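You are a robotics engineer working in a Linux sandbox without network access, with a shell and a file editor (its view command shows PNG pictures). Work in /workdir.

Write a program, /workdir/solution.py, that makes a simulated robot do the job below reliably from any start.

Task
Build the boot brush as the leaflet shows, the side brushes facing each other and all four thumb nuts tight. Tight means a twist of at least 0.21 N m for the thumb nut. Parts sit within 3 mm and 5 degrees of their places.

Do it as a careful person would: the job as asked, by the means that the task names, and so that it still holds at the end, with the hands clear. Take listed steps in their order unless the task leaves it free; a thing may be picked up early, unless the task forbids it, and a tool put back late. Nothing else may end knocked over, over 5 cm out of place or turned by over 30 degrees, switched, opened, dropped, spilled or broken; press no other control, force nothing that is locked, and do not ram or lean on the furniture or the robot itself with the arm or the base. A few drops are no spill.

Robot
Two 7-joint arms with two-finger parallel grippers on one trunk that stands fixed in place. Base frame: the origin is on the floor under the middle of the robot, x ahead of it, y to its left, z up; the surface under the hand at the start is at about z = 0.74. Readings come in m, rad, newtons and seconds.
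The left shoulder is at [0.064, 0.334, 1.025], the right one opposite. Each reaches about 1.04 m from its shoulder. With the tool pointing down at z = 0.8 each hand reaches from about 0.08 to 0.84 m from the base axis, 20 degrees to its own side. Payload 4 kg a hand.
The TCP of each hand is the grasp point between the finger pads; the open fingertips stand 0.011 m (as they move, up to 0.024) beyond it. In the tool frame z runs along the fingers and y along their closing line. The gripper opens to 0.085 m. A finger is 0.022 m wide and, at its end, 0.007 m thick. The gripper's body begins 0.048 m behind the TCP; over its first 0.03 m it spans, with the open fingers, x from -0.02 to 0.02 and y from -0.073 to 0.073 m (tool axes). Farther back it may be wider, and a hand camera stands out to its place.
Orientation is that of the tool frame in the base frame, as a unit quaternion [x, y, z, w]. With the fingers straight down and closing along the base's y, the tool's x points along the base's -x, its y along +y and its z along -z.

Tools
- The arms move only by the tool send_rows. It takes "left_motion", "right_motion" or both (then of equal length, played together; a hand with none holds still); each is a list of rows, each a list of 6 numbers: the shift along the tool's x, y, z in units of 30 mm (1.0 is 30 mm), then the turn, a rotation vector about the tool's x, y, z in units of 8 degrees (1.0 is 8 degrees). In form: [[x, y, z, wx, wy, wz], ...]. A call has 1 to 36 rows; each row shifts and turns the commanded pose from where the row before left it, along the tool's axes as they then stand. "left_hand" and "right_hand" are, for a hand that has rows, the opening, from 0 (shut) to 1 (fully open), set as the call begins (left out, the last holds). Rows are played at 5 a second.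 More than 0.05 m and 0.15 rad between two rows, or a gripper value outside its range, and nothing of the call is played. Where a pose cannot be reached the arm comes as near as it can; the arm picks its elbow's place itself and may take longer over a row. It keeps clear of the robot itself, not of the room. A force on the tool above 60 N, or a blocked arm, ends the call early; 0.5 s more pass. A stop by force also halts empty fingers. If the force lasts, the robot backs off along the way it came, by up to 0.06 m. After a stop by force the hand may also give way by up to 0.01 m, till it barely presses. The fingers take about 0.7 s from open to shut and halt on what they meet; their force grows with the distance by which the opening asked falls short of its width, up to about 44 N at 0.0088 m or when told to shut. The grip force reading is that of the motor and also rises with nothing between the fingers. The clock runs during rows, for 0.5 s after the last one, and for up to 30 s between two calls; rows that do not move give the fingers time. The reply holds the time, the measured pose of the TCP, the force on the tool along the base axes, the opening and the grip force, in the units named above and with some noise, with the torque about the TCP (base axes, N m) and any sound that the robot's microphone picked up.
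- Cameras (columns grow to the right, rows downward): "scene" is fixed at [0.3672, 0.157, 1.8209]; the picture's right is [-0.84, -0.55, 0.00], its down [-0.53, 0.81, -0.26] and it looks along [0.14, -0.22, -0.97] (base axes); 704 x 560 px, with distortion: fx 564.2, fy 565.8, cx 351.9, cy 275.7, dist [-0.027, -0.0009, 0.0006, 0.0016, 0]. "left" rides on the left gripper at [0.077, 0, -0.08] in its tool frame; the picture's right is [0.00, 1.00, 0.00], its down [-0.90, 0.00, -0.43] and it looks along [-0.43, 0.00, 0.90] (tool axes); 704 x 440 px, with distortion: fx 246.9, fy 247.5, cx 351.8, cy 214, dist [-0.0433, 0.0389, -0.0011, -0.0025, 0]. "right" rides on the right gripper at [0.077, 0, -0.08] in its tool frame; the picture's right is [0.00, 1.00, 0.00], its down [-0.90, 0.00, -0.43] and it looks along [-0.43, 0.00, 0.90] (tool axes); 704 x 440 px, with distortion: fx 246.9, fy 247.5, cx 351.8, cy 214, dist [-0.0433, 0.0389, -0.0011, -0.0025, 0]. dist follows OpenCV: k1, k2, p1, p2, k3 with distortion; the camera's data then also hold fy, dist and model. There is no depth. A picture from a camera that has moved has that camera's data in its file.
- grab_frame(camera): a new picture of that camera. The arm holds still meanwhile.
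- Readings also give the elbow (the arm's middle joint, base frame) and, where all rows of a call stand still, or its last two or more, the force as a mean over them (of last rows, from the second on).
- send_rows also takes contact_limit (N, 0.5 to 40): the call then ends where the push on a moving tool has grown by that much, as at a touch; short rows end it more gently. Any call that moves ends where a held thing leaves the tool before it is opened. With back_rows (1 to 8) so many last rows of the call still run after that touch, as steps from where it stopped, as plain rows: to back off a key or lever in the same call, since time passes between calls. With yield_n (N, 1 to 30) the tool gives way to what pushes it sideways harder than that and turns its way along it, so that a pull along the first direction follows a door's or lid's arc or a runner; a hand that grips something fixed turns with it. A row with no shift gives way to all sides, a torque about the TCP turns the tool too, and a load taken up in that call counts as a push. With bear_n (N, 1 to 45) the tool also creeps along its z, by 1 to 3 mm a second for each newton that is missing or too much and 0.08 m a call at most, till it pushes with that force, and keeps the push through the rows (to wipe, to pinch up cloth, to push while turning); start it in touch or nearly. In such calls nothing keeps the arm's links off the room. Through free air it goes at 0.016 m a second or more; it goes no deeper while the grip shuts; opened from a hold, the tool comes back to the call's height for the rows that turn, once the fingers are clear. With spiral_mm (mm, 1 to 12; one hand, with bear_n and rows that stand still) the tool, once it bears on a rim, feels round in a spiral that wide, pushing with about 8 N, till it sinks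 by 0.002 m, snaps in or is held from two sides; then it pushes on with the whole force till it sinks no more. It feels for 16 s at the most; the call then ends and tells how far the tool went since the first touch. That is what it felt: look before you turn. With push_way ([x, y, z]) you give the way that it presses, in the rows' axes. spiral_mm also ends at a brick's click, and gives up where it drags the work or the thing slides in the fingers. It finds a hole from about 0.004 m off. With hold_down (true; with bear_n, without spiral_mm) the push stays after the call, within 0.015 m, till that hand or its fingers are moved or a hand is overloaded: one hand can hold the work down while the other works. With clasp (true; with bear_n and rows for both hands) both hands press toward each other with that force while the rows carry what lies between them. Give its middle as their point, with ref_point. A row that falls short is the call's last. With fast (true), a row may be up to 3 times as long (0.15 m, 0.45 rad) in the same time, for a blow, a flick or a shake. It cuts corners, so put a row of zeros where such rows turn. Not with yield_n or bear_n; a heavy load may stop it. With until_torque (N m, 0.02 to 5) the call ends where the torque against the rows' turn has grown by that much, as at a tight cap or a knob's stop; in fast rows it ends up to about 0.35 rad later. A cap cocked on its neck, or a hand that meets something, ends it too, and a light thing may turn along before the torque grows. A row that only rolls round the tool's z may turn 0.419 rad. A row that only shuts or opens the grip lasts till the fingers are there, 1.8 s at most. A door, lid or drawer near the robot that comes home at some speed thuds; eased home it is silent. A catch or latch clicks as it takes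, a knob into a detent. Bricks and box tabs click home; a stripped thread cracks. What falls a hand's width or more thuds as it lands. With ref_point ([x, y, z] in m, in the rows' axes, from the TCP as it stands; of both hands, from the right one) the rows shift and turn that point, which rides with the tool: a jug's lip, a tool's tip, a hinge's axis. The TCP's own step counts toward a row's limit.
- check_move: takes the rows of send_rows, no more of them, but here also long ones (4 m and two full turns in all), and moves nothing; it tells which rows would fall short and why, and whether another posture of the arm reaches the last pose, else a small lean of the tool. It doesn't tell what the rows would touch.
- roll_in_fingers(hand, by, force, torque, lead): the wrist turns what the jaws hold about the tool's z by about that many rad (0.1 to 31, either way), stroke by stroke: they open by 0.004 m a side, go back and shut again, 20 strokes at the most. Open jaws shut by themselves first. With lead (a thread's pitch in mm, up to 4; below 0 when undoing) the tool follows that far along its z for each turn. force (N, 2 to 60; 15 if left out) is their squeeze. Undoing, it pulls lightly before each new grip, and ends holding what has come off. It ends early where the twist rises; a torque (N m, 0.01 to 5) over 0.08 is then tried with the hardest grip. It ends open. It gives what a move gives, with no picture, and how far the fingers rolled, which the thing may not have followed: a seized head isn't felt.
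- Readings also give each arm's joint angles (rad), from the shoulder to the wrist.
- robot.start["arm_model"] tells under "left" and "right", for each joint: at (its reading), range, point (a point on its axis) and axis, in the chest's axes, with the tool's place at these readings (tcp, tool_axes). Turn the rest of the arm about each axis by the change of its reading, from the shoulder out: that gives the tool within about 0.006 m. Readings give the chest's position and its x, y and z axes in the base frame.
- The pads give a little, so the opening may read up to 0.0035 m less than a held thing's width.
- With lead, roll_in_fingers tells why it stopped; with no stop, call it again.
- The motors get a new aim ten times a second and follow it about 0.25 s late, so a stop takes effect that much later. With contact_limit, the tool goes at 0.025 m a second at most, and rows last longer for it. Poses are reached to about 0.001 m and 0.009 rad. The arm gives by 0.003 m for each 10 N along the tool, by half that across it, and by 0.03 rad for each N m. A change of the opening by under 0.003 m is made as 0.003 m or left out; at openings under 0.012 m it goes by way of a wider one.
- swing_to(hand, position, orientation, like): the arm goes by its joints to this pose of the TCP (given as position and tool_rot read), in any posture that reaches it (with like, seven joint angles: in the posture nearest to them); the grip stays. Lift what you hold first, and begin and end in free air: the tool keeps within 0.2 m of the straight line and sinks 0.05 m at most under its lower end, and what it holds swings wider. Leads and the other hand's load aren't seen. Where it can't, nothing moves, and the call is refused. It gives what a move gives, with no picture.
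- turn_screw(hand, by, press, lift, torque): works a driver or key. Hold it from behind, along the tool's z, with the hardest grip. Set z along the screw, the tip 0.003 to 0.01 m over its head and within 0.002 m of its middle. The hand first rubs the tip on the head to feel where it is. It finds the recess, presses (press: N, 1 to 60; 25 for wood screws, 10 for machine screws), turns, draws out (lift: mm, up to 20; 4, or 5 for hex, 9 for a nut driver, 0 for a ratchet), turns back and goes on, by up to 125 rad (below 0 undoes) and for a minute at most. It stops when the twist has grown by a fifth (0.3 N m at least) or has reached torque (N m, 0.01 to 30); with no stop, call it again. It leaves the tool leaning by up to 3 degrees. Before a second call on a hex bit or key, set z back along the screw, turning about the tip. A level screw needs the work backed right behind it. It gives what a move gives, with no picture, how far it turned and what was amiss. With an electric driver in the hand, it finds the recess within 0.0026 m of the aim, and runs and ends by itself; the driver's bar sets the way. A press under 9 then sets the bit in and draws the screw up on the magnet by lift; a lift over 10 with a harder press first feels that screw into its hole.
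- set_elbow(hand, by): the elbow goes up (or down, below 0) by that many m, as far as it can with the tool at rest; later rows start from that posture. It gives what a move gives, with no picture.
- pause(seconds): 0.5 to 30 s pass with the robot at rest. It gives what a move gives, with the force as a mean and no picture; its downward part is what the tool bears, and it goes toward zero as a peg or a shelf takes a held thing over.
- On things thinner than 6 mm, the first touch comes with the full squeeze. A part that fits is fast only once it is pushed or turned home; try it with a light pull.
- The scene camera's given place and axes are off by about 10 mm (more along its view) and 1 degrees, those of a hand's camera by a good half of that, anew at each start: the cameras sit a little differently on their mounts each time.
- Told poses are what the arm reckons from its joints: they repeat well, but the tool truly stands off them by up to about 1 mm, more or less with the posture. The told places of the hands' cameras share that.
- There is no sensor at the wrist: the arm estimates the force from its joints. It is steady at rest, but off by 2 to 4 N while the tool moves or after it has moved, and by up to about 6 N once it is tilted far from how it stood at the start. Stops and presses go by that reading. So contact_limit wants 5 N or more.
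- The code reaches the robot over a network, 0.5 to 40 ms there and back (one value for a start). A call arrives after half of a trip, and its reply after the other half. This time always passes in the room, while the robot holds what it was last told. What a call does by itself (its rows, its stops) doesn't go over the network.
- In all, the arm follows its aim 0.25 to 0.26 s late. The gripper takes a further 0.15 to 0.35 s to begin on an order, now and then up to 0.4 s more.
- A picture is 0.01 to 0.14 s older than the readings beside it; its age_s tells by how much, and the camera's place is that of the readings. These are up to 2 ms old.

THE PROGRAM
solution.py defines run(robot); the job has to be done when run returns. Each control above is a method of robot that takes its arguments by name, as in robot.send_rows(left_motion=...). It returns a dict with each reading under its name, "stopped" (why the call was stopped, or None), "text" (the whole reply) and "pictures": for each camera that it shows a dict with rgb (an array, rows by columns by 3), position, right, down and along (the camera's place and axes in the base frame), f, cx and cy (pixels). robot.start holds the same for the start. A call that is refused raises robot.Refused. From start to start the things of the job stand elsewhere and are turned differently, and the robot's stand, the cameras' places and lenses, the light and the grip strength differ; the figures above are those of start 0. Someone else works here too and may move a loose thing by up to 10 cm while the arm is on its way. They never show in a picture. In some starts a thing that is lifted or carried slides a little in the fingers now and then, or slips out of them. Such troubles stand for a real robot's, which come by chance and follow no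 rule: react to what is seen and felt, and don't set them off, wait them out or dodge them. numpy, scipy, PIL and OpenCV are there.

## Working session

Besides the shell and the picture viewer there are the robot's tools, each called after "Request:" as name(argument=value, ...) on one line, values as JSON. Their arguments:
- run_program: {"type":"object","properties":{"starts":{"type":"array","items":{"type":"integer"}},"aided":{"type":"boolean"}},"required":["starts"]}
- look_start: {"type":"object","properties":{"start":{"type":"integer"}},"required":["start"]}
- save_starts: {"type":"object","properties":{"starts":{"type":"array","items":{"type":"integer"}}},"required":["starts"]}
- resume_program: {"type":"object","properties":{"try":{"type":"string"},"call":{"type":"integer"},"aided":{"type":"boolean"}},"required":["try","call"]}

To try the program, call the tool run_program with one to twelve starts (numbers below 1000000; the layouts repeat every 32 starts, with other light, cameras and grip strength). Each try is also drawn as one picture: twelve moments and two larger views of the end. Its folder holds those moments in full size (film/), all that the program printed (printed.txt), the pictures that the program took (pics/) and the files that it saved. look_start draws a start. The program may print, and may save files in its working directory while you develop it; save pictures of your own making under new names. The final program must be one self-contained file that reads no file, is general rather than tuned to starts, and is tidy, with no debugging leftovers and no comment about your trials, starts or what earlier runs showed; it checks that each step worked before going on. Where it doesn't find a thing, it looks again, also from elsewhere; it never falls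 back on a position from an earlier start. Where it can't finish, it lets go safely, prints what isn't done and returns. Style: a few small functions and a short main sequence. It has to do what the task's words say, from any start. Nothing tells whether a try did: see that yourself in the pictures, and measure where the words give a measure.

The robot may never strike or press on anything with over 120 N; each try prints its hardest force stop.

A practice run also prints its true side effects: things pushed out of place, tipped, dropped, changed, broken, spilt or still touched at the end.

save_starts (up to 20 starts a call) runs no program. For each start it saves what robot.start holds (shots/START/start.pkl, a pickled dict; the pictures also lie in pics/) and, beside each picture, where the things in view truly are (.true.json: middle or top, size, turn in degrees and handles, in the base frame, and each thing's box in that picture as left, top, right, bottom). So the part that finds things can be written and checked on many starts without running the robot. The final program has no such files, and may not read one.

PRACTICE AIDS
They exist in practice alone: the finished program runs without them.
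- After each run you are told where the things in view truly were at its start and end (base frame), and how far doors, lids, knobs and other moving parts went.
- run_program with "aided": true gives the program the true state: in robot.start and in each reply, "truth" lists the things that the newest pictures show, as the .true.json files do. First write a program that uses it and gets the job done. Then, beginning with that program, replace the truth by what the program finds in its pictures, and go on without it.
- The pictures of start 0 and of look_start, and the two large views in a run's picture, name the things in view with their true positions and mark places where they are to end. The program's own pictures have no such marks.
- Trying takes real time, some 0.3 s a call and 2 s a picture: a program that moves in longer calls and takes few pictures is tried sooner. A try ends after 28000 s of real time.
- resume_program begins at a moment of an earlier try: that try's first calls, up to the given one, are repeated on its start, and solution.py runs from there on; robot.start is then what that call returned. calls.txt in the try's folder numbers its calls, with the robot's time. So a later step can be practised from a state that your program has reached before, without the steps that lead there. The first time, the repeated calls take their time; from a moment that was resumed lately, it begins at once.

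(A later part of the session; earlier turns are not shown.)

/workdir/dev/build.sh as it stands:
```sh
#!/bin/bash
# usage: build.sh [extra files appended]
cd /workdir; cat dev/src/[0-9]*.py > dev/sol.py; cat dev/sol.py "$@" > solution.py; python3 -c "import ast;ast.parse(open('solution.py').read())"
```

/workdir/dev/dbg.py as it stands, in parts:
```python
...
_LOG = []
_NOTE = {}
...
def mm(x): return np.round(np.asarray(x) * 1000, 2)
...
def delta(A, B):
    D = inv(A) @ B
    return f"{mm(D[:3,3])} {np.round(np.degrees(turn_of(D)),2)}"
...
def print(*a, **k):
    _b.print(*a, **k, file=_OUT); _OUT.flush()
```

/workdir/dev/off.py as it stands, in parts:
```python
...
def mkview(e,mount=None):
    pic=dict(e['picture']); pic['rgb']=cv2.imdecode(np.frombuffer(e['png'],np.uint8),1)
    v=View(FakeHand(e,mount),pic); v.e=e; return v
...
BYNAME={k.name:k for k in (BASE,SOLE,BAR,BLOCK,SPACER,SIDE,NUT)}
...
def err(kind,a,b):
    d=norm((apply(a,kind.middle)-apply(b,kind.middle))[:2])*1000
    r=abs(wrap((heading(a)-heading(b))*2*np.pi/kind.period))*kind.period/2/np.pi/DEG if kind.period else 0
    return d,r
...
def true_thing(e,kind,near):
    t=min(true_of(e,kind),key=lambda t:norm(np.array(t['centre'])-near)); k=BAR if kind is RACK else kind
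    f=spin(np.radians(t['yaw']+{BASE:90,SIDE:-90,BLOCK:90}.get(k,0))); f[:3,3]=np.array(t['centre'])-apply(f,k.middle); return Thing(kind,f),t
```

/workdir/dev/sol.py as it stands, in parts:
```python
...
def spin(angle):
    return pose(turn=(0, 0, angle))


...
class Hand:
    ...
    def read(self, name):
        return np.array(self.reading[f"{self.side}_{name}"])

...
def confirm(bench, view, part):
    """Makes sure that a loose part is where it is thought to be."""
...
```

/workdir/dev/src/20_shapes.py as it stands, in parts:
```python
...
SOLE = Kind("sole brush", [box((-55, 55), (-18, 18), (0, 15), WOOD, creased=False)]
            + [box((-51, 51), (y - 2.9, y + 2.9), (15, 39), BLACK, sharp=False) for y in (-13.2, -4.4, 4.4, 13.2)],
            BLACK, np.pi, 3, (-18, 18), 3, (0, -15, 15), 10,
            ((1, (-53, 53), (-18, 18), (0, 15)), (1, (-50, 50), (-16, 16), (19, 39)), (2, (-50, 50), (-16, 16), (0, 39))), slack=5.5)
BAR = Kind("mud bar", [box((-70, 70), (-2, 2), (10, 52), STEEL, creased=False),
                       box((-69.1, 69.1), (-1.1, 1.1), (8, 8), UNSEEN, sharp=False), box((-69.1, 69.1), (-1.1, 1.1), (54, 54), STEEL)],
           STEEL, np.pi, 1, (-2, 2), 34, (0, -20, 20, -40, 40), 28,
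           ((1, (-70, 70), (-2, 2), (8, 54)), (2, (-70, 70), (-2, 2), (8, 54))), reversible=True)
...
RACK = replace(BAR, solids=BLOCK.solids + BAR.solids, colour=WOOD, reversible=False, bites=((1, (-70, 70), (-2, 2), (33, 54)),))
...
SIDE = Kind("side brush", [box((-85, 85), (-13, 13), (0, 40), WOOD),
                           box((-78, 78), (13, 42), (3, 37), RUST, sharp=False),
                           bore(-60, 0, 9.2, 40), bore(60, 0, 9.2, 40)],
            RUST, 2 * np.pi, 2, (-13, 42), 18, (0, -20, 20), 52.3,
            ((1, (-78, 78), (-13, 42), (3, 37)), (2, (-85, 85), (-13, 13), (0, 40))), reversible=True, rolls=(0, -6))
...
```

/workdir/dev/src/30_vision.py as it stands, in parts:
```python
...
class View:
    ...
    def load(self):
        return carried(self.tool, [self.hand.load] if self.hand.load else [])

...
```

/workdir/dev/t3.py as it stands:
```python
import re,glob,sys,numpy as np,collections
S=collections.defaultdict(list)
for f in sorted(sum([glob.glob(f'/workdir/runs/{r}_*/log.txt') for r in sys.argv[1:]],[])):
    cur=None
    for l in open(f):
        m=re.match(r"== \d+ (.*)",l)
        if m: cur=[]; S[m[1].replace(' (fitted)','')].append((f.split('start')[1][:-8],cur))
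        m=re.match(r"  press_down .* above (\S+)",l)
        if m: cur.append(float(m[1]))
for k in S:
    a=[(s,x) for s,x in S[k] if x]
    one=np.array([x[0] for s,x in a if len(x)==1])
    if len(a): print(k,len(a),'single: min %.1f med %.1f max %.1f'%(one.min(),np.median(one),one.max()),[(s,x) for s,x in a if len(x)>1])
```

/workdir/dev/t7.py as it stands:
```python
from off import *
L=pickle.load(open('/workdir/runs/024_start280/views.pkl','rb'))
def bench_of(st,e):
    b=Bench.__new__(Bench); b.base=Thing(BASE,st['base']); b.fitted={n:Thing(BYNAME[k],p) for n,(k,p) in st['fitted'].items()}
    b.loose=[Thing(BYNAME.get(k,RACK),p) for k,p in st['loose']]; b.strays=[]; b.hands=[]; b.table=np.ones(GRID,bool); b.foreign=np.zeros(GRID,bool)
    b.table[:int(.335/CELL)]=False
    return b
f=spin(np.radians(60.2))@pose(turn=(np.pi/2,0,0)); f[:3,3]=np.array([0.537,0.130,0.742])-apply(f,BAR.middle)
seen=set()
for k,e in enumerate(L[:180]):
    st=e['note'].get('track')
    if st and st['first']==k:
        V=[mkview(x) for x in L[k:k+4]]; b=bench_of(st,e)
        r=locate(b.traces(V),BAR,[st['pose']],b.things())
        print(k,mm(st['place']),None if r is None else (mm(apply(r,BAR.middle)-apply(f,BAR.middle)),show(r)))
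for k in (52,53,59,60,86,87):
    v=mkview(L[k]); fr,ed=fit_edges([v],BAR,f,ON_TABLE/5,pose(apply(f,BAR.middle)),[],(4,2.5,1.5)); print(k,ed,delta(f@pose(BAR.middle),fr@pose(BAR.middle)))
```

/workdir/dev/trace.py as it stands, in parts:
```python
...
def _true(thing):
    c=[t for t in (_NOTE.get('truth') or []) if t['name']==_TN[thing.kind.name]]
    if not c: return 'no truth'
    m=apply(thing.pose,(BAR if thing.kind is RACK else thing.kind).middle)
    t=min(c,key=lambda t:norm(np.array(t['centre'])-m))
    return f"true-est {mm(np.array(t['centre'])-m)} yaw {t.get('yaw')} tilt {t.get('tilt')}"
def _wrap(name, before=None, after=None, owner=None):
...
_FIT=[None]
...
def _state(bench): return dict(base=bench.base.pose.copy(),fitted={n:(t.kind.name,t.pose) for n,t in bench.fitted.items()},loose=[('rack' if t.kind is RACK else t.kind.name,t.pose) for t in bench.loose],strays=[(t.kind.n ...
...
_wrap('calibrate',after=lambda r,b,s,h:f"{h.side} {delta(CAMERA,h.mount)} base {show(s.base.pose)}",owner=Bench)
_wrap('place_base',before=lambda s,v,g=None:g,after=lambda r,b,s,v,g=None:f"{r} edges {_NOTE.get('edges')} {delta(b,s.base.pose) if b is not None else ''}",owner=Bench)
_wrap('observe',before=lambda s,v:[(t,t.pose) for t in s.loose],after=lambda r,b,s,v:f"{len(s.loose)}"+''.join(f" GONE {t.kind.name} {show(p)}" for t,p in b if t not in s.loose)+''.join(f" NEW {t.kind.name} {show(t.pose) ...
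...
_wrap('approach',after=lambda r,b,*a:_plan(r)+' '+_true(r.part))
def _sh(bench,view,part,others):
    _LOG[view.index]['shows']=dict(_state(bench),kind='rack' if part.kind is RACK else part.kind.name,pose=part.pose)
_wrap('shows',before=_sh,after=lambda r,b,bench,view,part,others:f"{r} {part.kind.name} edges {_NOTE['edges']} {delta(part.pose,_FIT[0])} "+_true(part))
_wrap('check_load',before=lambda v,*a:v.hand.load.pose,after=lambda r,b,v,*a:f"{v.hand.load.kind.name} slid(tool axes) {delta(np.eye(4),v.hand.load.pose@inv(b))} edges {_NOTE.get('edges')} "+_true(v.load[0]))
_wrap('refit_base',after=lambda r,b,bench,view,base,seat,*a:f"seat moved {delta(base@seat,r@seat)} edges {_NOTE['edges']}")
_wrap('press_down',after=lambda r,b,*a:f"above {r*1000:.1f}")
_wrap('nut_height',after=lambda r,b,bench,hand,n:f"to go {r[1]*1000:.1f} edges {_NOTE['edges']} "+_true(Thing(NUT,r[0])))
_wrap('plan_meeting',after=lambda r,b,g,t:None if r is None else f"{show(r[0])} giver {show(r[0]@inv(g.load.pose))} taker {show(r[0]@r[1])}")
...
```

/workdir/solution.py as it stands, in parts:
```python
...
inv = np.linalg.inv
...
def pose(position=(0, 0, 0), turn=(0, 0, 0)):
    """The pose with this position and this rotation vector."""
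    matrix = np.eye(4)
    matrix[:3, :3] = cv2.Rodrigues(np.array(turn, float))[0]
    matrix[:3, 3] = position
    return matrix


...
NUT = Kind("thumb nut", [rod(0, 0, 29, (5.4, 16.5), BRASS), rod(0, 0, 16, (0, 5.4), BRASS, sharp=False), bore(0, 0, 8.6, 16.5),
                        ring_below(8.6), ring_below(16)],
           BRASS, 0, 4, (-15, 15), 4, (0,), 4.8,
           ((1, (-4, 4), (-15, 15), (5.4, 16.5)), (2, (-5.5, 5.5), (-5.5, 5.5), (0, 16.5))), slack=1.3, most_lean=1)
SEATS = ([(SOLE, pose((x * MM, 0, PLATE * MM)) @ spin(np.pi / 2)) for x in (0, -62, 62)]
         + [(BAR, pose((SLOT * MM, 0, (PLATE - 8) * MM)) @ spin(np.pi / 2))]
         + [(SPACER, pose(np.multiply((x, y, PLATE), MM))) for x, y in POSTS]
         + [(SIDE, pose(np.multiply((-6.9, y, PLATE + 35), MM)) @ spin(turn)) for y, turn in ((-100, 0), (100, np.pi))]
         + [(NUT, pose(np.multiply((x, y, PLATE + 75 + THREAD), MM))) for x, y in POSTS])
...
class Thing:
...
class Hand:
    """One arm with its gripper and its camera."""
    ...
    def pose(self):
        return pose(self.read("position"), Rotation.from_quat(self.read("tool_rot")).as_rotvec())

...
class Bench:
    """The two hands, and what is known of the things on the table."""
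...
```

```bash
cd /workdir/dev; cat t28.py; echo -----; cat t51.py; echo ----; cat t46.py; echo ---; cat t53.py
```

```text
from off import *
from multiprocessing import Pool
def bench_at(s):
    b=Bench(Rob(start(s%32))); base,loose,b.table,b.foreign=pickle.load(open(f'/tmp/B{s}.pkl','rb'))
    b.base=Thing(BASE,base); b.loose=[Thing(RACK if n=='mud bar' else BYNAME[n],p) for n,p in loose]; return b
def setpose(h,T):
    h.reading=dict(h.reading); h.reading[h.side+'_position']=T[:3,3]; h.reading[h.side+'_tool_rot']=Rotation.from_matrix(T[:3,:3]).as_quat()
def fake_take(b,p):
    part=b.lift_out(p.part); h=p.hand; setpose(h,p.pick); h.reading[h.side+'_width']=p.width; h.load=Thing(part.kind,inv(p.grip)); return part
def fake_stand(b,h):
    out=''; t=b.other(h)
    m=None if can_stand(h) else plan_meeting(h,t)
    if m:
        fr,g=m; out+=f"[meet leans {slant(fr@inv(h.load.pose)@DOWN)/DEG:.0f},{slant(fr@g@DOWN)/DEG:.0f} z{fr[2,3]:.2f} grip{mm(g[:3,3]).round()} {slant(g@DOWN)/DEG:.0f}]"
        t.load=Thing(h.load.kind,inv(g)); h.load=None; h=t; setpose(h,fr@g); h.reading[h.side+'_width']=h.load.kind.width
    f=resting_pose(b,h)
    b.loose.append(Thing(h.load.kind,f)); h.load=None; return out+f"->{f[:2,3].round(2)} s{slant(f)/DEG:.0f}"
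def one(s):
    b=bench_at(s); out=f'{s%32} {s}:'
    if not seats_in_reach(b.hands,b.base.pose):
        sh=shift_for_base(b); out+=f' drag{mm(sh).round()}'; b.base.pose=pose(sh)@b.base.pose
    for n,(kind,seat) in enumerate(SEATS):
        for k in range(3):
            t0=time.time()
            try: 
                p=choose_plan(b,kind,seat)
                out+=f" {kind.name[:2]}{p.hand.side[0]}{np.degrees(slant(p.grip@DOWN)):.0f}"
                fake_take(b,p)
                if p.goal is None: out+='*'+fake_stand(b,p.hand)
            except Setback as e: out+=f' FAIL({e})'; break
            out+=(f'({time.time()-t0:.0f}s)' if time.time()-t0>3 else '')
            if p.goal is not None: b.fitted[n]=Thing(kind,seat); p.hand.load=None; break
    return out
if __name__=='__main__':
    S={}
    for d in sorted(glob.glob('/tmp/B*.pkl')): S[int(d[6:-4])%32]=int(d[6:-4])
    for r in Pool(2).imap(one,[S[k] for k in sorted(S)]): print(r,flush=True)
-----
from t28 import *
C=pickle.load(open('/tmp/falls.pkl','rb'))
@lru_cache
def MAPS(st):
    import os
    fn=f'/tmp/maps{st}.npz'
    if not os.path.exists(fn):
        d=glob.glob(f'/workdir/runs/02[23]_start{st}')[0]; L=pickle.load(open(d+'/views.pkl','rb'))
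        M={e['side']:e['mount'] for e in L}
        vs=[mkview(e,M[e['side']]) for e in L if 'survey' in e['where'] or 'calibrate' in e['where'] or 'views_from' in e['where']][:16]
        b=Bench(Rob(start(int(st)%32))); th=racked(int(st)); b.base=[t for t in th if t.kind is BASE][0]; b.loose=[t for t in th if t.kind is not BASE]
        b.map_table(vs); np.savez(fn,table=b.table,foreign=b.foreign)
    z=np.load(fn); return z['table'],z['foreign']
def bench_of(c):
    f=c['fall']; st=c['name'][:3]; b=Bench(Rob(start(int(st)%32))); b.table,b.foreign=MAPS(st); b.base=Thing(BASE,f['base'])
    b.fitted={n:Thing(BYNAME[k],p) for n,(k,p) in enumerate(f['fitted'])}; b.loose=[Thing(RACK if k=='mud bar' else BYNAME[k],p) for k,p in f['loose']]
    return b
def job(cs):
    res=[]; strays=[]
    for c in cs:
        t0=time.time(); b=bench_of(c); b.loose+=strays; kind=BYNAME[c['fall']['kind']]; views=[mkview(e) for e in c['es']]
        fr=locate(b.traces(views),kind,[c['fall']['pose']],b.things())
        name={'spacer':'post spacer'}.get(kind.name,kind.name); ts=[t for t in c['strays'] if t['name']==name]
        if fr is None: print(c['name'],kind.name,'NONE',[(t['centre'],t['tilt']) for t in ts],flush=True); continue
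        th=Thing(kind,fr); m=th.middle; t=min(ts,key=lambda t:norm(np.array(t['centre'])-m),default=None)
        print(c['name'],kind.name[:6],len(views),f"foot{th.foot*1000:.0f}",'err',mm(np.array(t['centre'])-m).round(1) if t else None,'tilt',t and t['tilt'],f"s{slant(fr)/DEG:.0f} t{time.time()-t0:.0f}",flush=True)
        strays.append(th); res.append((c['name'],fr))
    return res
if __name__=='__main__':
    G={}
    for c in C:
        if len(sys.argv)<2 or c['name'][:3] in sys.argv[1:]: G.setdefault(c['name'][:3],[]).append(c)
    R=sum(Pool(2).map(job,list(G.values()),1),[])
    if len(sys.argv)<2: pickle.dump(dict(R),open('/tmp/fallres.pkl','wb'))
----
from fall import *
from multiprocessing import Pool
C=pickle.load(open('/tmp/falls.pkl','rb'))
def setup(c):
    f=c['fall']; kind=BYNAME[f['kind']]
    views=[mkview(e) for e in c['es']]
    K=lambda k,p: Thing(RACK if k=='mud bar' else BYNAME[k],p)
    things=[Thing(BASE,f['base'])]+[Thing(BYNAME[k],f['base']@p) for k,p in f['fitted']]+[K(k,p) for k,p in f['loose']]
    return kind,views,things
@lru_cache
def FOREIGN(st):
    import os
    fn=f'/tmp/foreign{st}.npy'
    if os.path.exists(fn): return np.load(fn)
    d=glob.glob(f'/workdir/runs/02[23]_start{st}')[0]; L=pickle.load(open(d+'/views.pkl','rb'))
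    M={e['side']:e['mount'] for e in L}
    vs=[mkview(e,M[e['side']]) for e in L if 'survey' in e['where'] or 'calibrate' in e['where'] or 'views_from' in e['where']][:16]
    b=Bench.__new__(Bench); b.hands=[]; th=racked(int(st)); b.base=[t for t in th if t.kind is BASE][0]; b.loose=[t for t in th if t.kind is not BASE]; b.fitted=[]
    b.map_table(vs); cv2.imwrite(f'/tmp/map{st}.png',np.dstack([b.table*120,b.foreign*255,(heights_of(b.things())>.741)*255]).astype(np.uint8)[130:600,::][::-1,::-1]); r=(widened(b.foreign.astype(np.uint8),10*MM)>0)|~b.table; np.save(fn,r); return r
def job(cs):
    res=[]; strays=[]
    for c in cs:
        t0=time.time(); kind,views,things=setup(c); things+=strays
        tr=[Traces(v,things,widened(FOREIGN(c['name'][:3]).astype(np.uint8),6*MM)==0) for v in views]
        allowed=np.zeros(GRID,bool); allowed[cells(c['fall']['pose'][None,:3,3])]=1; allowed=widened(allowed.astype(np.uint8),.2)>0; allowed&=~FOREIGN(c['name'][:3])
        place,w=likeliest_place(tr,kind); t1=time.time()
        name={'spacer':'post spacer'}.get(kind.name,kind.name); ts=[t for t in c['strays'] if t['name']==name]
        if w==0: print(c['name'],kind.name,'none'); continue
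        out=fit_fallen(tr,kind,place,things)
        top=max(o[2] for o in out); out.sort(key=lambda o:-(o[1]+o[2]/abs(top)))
        b=out[0]; m=apply(b[0],kind.middle); t=min(ts,key=lambda t:norm(np.array(t['centre'])-m),default=None)
        area=len(views)*2*np.prod(np.sort(kind.size)[1:])
        print(c['name'],kind.name[:6],len(views),f"w{w:.0f} pl{mm(place-m).round()} z{m[2]:.3f}",'err',mm(np.array(t['centre'])-m).round(1) if t else None,'tilt',t and t['tilt'],' | '.join(f"s{slant(o[0])/DEG:.0f} e{o[1]:.2f} g{o[2]/area:.2f}" for o in out[:3]),f"t{t1-t0:.0f}+{time.time()-t1:.0f}",flush=True)
        if b[2]/area>.15 and b[1]>.55: strays.append(Thing(kind,b[0]))
        res.append((c['name'],b[0],things))
    return res
if __name__=='__main__':
    G={}
    for c in C:
        if len(sys.argv)<2 or c['name'][:3] in sys.argv[1:]: G.setdefault(c['name'][:3],[]).append(c)
    R=sum(Pool(2).map(job,list(G.values()),1),[])
    pickle.dump({n:(f,[(('rack' if t.kind is RACK else t.kind.name),t.pose) for t in th]) for n,f,th in R},open('/tmp/fallres.pkl','wb'))
---
from t51 import *
R=pickle.load(open('/tmp/fallres.pkl','rb'))
def one(c):
    nm=c['name']; b=bench_of(c); kind=BYNAME[c['fall']['kind']]; th=Thing(kind,R[nm]); b.loose.append(th); t0=time.time()
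    b.fitted={n:t for n,t in b.fitted.items()}
    o=f"{nm} {kind.name[:6]} at {th.middle[:2].round(2)} foot{th.foot*1000:.0f} s{slant(th.pose)/DEG:.0f}: "
    if th.upright: return None
    room=Room(b.heights(but=th)); p=cheapest(plan_for(h,th,room) for h in b.hands)
    if not p: return o+'NO PLAN'
    o+=f"{p.hand.side[0]} w{p.width*1000:.0f} gap{p.gap*1000:.0f} lean{leaning(p.pick)/DEG:.0f} tilt{np.degrees(np.arcsin(abs(p.pick[2,1]))):.0f} tip{mm(apply(p.grip,(0,0,fingertip(p.width)))).round()} c{p.cost:.1f} t{time.time()-t0:.0f} "
    fake_take(b,p)
    try: o+=fake_stand(b,p.hand)
    except Setback as e: o+=f'FAIL {e}'
    return o+f" t{time.time()-t0:.0f}"
if __name__=='__main__':
    for r in Pool(2).imap(one,[c for c in C if c["name"] in R and (len(sys.argv)<2 or c["fall"]["kind"][:2] in sys.argv[1:])]):
        if r: print(r,flush=True)
```

```bash
cd /workdir/dev; export OMP_NUM_THREADS=1 OPENBLAS_NUM_THREADS=1; cp /tmp/fallres.pkl /tmp/fallres_old.pkl; sed -i 's/m=None if can_stand(h)/m=None if can_stand(h)/' t28.py; time python3 t28.py 2>&1 | cut -c1-200; cat > t9.py <<'E'
exec(open('t7.py').read().split('f=spin(')[0])
from multiprocessing import Pool
def one(s):
    L=pickle.load(open(f'/workdir/runs/024_start{s}/views.pkl','rb')); out=[]; prev=None
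    for k,e in enumerate(L):
        st=e.get('shows')
        if not st or 'approach' not in e['where']: prev=None; continue
        kind=BYNAME.get(st['kind'],RACK)
        if kind not in (RACK,SOLE,SIDE): continue
        b=bench_of(st,e); part=next((t for t in b.loose if np.allclose(t.pose,st['pose'])),None)
        if part is None or not part.upright: continue
        tr,t=true_thing(e,kind,part.middle); old=part.pose
        second=prev is not None and prev[0]==k-1
        if second: part.pose=prev[1]
        try: confirm(b,mkview(e),part)
        except Setback as x: out.append((kind.name,second,s,k,99,99,0,0)); continue
        prev=k,part.pose; kk=BAR if kind is RACK else kind
        out.append((kind.name,second,s,k,*err(kk,part.pose,tr.pose),*err(kk,old,tr.pose)))
    return out
if __name__=='__main__':
    R=sum(Pool(2).map(one,(256,257,258,259,260,261,262,263,264,269,278,280)),[])
    for key in sorted({r[:2] for r in R}):
        A=np.array([r[2:] for r in R if r[:2]==key],float)
        print(key,len(A),'new pos/ang med',np.median(A[:,2:4],0).round(1),'max',A[:,2:4].max(0).round(1),'old',np.median(A[:,4:],0).round(1),A[:,4:].max(0).round(1),A[(-A[:,2]).argsort()[:2],:2].astype(int).tolist())
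E
sed -i 's/b.hands=\[\]/b.hands=[]/' t7.py; python3 t9.py
```

```text
1 97: drag[-15.  -0.   0.] sol0 sol0 sol0 mul45 spr0 spr25 spr15 spr35 sir0 sil0 thr0 thr0*->[ 0.46 -0.16] s0 thl0 thr0 thr0
2 2: drag[-30.  48.   0.] sol0 sol0 sol0 mul0 spl15 spl15 spr0 spr25 sir0 sil0 thl0 thr0*->[0.4 0. ] s0 thl0 thr0 thr0*->[0.4 0. ] s0 thl0
3 99: sor0 sol0 sol0 mul25 spr0 spr0 spr0 spr15 sir0 sil0 thr0 thr0 thr0 thr15*->[0.44 0.  ] s0 thl0
4 4: sol0 sol0 sol15*->[0.5 0.3] s0 sol0 mul15 spl0 spl0 spr25 spr25 sir0 sil0 thr0 thr0 thr15*->[0.46 0.12] s0 thr0 thr15*->[0.46 0.12] s0 thr0
5 101: sol0 sol0 sol15*->[0.46 0.36] s0 sol0 mul0 spl0 spl0 spr25 spr15 sil0 sir0 thr0 thr0 thr15*->[0.4  0.02] s0 thr0 thr15*->[0.4 0. ] s0 thl0
6 102: sor0 sol0 sor55*->[0.44 0.08] s0 sor0 mul0 spr0 spr0 spr15 spr35 sir0 sir15 thr0 thr0 thr0 thr0
7 103: sor0 sol0 sol0 mul0 spr0 spr0 spr0 spr0 sir0 sir0 thr0 thr0 thr0 thr15*->[0.42 0.08] s0 thr0
8 200: drag[-75.  23.   0.] sol0 sol0 sol0 mul45 spr35 spr0 spr0 spr0 sil0 sir0 thr0*->[ 0.54 -0.16] s0 thl0 thr0 thr35*->[ 0.56 -0.18] s0 thr0 thr45*->[ 0.56 -0.18] s0 thr0
9 201: sor0 sol0 sol0 mul15 spr0 spl15 spr0 spr15 sir0 sil0 thl0 thl0 thr0 thr0*->[0.44 0.  ] s0 thl0
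10 202: drag[-34.  14.   0.] sol0 sol0 sol25*->[ 0.42 -0.26] s0 sol0 mul0 spl0 spl0 spl35 spr0 sil0 sir0 thl0 thl0 thr0*->[0.4 0. ] s0 thl0 thr0
11 203: sol0 sol0 sol25*->[0.52 0.36] s0 sol0 mul0 spr0 spr0 spr0 spr25 sil0 sil0 thr0 thr0 thr0 thr0*->[ 0.44 -0.02] s0 thl0
12 204: sol0 sol0 sol15*->[ 0.42 -0.1 ] s0 sol0 mul15 spl0 spl0 spr0 spr25 sir0 sil0 thr0 thr0 thr0 thr25*->[ 0.4  -0.08] s0 thl0
13 205: drag[-23.  16.   0.] sol0 sol0 sol0 mul0 spr15 spr0 spr0 spr15 sir0 sil0 thl0 thr0 thr0 thr15*->[ 0.46 -0.06] s0 thl0
14 206: sol0 sol0 sol0 mul0 spl0 spr0 spr0 spr15 sir15 sir0 thr0 thr0 thr0 thr15*->[0.4  0.02] s0 thl0
15 207: sor0 sol0 sol0 mul15 spr0 spr0 spr0 spr0 sir0 sir0 thr0 thr0 thr0 thr0
16 208: sol0 sol0 sol15*->[0.5  0.36] s0 sol0 mul0 spr0 spr0 spr15 spr0 sil0 sir0 thr0 thr0 thr15*->[0.46 0.2 ] s0 thl0 thr25*->[ 0.46 -0.16] s0 thl0
17 17: drag[-23.  16.   0.] sor0 sol0 sol0 mul15 spl0 spl0 spr0 spr0 sir0 sil0 thr0 thl0 thr0 thr0
18 210: sor0 sol0 sol0 mul0 spl0 spr0 spr0 spr0 sir0 sir15 thr0 thr0 thl0*->[0.38 0.  ] s0 thr0 thl0
19 211: sol0 sol0 sol0 mul0 spl0 spl0 spr0 spr25 sil0 sil15 thr0 thr0 thr0 thr15*->[0.4  0.02] s0 thl0
20 212: sol0 sol0 sor55*->[0.58 0.3 ] s0 sol0 mul0 spl0 spr0 spr0 spr0 sir0 sil45 thr0 thr0 thr0 thr0
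21 213: sol0 sol0 sol0 mul0 spl0 spl0 spr0 spr0 sir0 sil15 thr0 thr0 thr0 thr15*->[0.4  0.12] s0 thl0
22 214: sol0 sol0 sol0 mul35 spr0 spr0 spr0 spr0 sil0 sir0 thr0 thr0 thr0 thr15*->[0.42 0.14] s0 thl0
23 23: sol0 sol0 sor25*->[0.74 0.12] s0 sol0 mul0 spl0 spl0 spl0 spr35 sil0 sir0 thr0 thr0 thr0 thr15*->[0.38 0.  ] s0 thl0
24 216: drag[-59. -35.   0.] sor0 sol0*->[0.54 0.08] s0 sor0 sol15*->[0.54 0.08] s0 sor0 mul35 spr0 spr0 spr0 spr0 sir15 sir0 thr0 thr0 thr0 thr25*->[0.5  0.02] s0 thr0
25 217: sol0 sol15*->[ 0.46 -0.2 ] s0 sol0 sol35*->[ 0.72 -0.18] s0 sor0 mul0 spl0 spr0 spr0 spr15 sir0 sil0 thl0 thr0 thr0 thr15*->[0.4  0.02] s0 thl0
26 218: sor0 sol0 sol0 mul0 spr0 spr0 spr15 spr0 sir0 sil0 thr0 thr0 thr0*->[0.4  0.02] s0 thl0 thr0
27 219: sor0 sol0 sor35*->[0.5  0.28] s0 sol0 mul15 spr0 spr0 spr0 spr35 sir0 sil0 thr0 thr0 thr0 thr0*->[0.44 0.  ] s0 thl0
28 220: sol0 sol0 sol0 mul0 spl0 spl0 spl15 spr25 sil0 sir15 thr0 thr0 thr0 thl45*->[ 0.46 -0.1 ] s0 thl0
29 221: sor0 sor0 sol0 mul0 spr0 spr0 spr0 spr25 sir0 sir45 thr0 thr0 thr0 thr0
30 222: drag[-15.  -0.   0.] sol0 sol0 sol0 mul0 spr0 spr0 spl25 spr0 sil0 sir0 thr0 thr0 thr0*->[ 0.46 -0.12] s0 thl0 thr15*->[ 0.46 -0.12] s0 thl0
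31 31: sol0 sol0 sol15*->[0.48 0.36] s0 sol0 mul0 spr0 spr0 spr0 spl35 sir0 sil0 thr0 thr0 thr0 thr15*->[ 0.42 -0.18] s0 thl0
('mud bar', False) 12 new pos/ang med [0.5 0.3] max [1.2 0.6] old [0.5 0.3] [1.8 0.6] [[263, 34], [269, 37]]
('mud bar', True) 12 new pos/ang med [0.6 0.3] max [1.3 0.4] old [0.8 0.3] [3.6 0.5] [[269, 38], [256, 32]]
('side brush', False) 22 new pos/ang med [0.8 0.3] max [2.8 0.6] old [0.8 0.3] [2.8 0.6] [[262, 67], [260, 59]]
('side brush', True) 22 new pos/ang med [0.7 0.2] max [1.4 0.6] old [0.7 0.2] [1.4 0.6] [[259, 62], [256, 57]]
('sole brush', False) 45 new pos/ang med [2.  0.8] max [4.1 2.1] old [1.9 0.8] [3.9 2. ] [[260, 26], [262, 26]]
('sole brush', True) 47 new pos/ang med [1.2 0.5] max [4.7 5.1] old [2.2 0.7] [4.9 5.1] [[260, 27], [260, 22]]
real	0m45.271s
user	1m27.112s
sys	0m1.724s
```

```bash
cd /workdir/dev; python3 - <<'E'
s=open('trace.py').read()
a=s.index("def _sh("); b=s.index("_wrap('check_load'")
s=s[:a]+'''_B=[None]
_binit=Bench.__init__
def _bi(s,robot): _binit(s,robot); _B[0]=s
Bench.__init__=_bi
_look=Hand.look
def _lk(h):
    v=_look(h); b=_B[0]
    if b and b.base: _LOG[v.index]['state']=_state(b)
    if h.load: _LOG[v.index]['load']=(h.load.kind.name,h.load.pose.copy())
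    return v
Hand.look=_lk
def _sh(view,part,spread,others):
    _LOG[view.index]['shows']=dict(_state(_B[0]),kind='rack' if part.kind is RACK else part.kind.name,pose=part.pose)
_wrap('seen_at',before=_sh,after=lambda r,b,view,part,spread,others:f"{r is not None} {part.kind.name} edges {_NOTE['edges']} {delta(part.pose,_FIT[0])} "+_true(Thing(part.kind,_FIT[0])))
_fn=fit_nearby
def fit_nearby(*a):
    r=_fn(*a); _NOTE['near']=round(float(r[1]),2); return r
'''+s[b:]
s=s.replace("""before=lambda s,v,g=None:g,after=lambda r,b,s,v,g=None:f"{r} edges {_NOTE.get('edges')}""","""before=lambda s,v:s.base and s.base.pose,after=lambda r,b,s,v:f"{r} edges {_NOTE.get('near')}""")
s=s.replace("""_wrap('refit_base',after=lambda r,b,bench,view,base,seat,*a:f"seat moved {delta(base@seat,r@seat)} edges {_NOTE['edges']}")""",
"""_wrap('refit_base',before=lambda bench,*a:bench.base.pose,after=lambda r,b,bench,view,n:f"seat moved {delta(b@SEATS[n][1],r@SEATS[n][1])} edges {_NOTE['near']} {_NOTE['edges']}")""")
s=s.replace("""_wrap('press_down',after=lambda r,b,*a:f"above {r*1000:.1f}")""",
"""_wrap('press_home',after=lambda r,b,hand,t:f"{r} above {(hand.pose[2,3]-t[2,3])*1000:.1f} aside {mm((inv(t)@hand.pose)[:2,3])}")""")
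s=s.replace("_true(Thing(NUT,r[0]))","_true(Thing(NUT,pose(r[0])))")
open('trace.py','w').write(s)
E
sed -i 's/press_down .\* above/press_home .* above/' t3.py; bash build.sh dev/dbg.py dev/trace.py; cd ..; python3 -c "
import solution" && echo ok; rm -f log.txt
```

```text
ok
```

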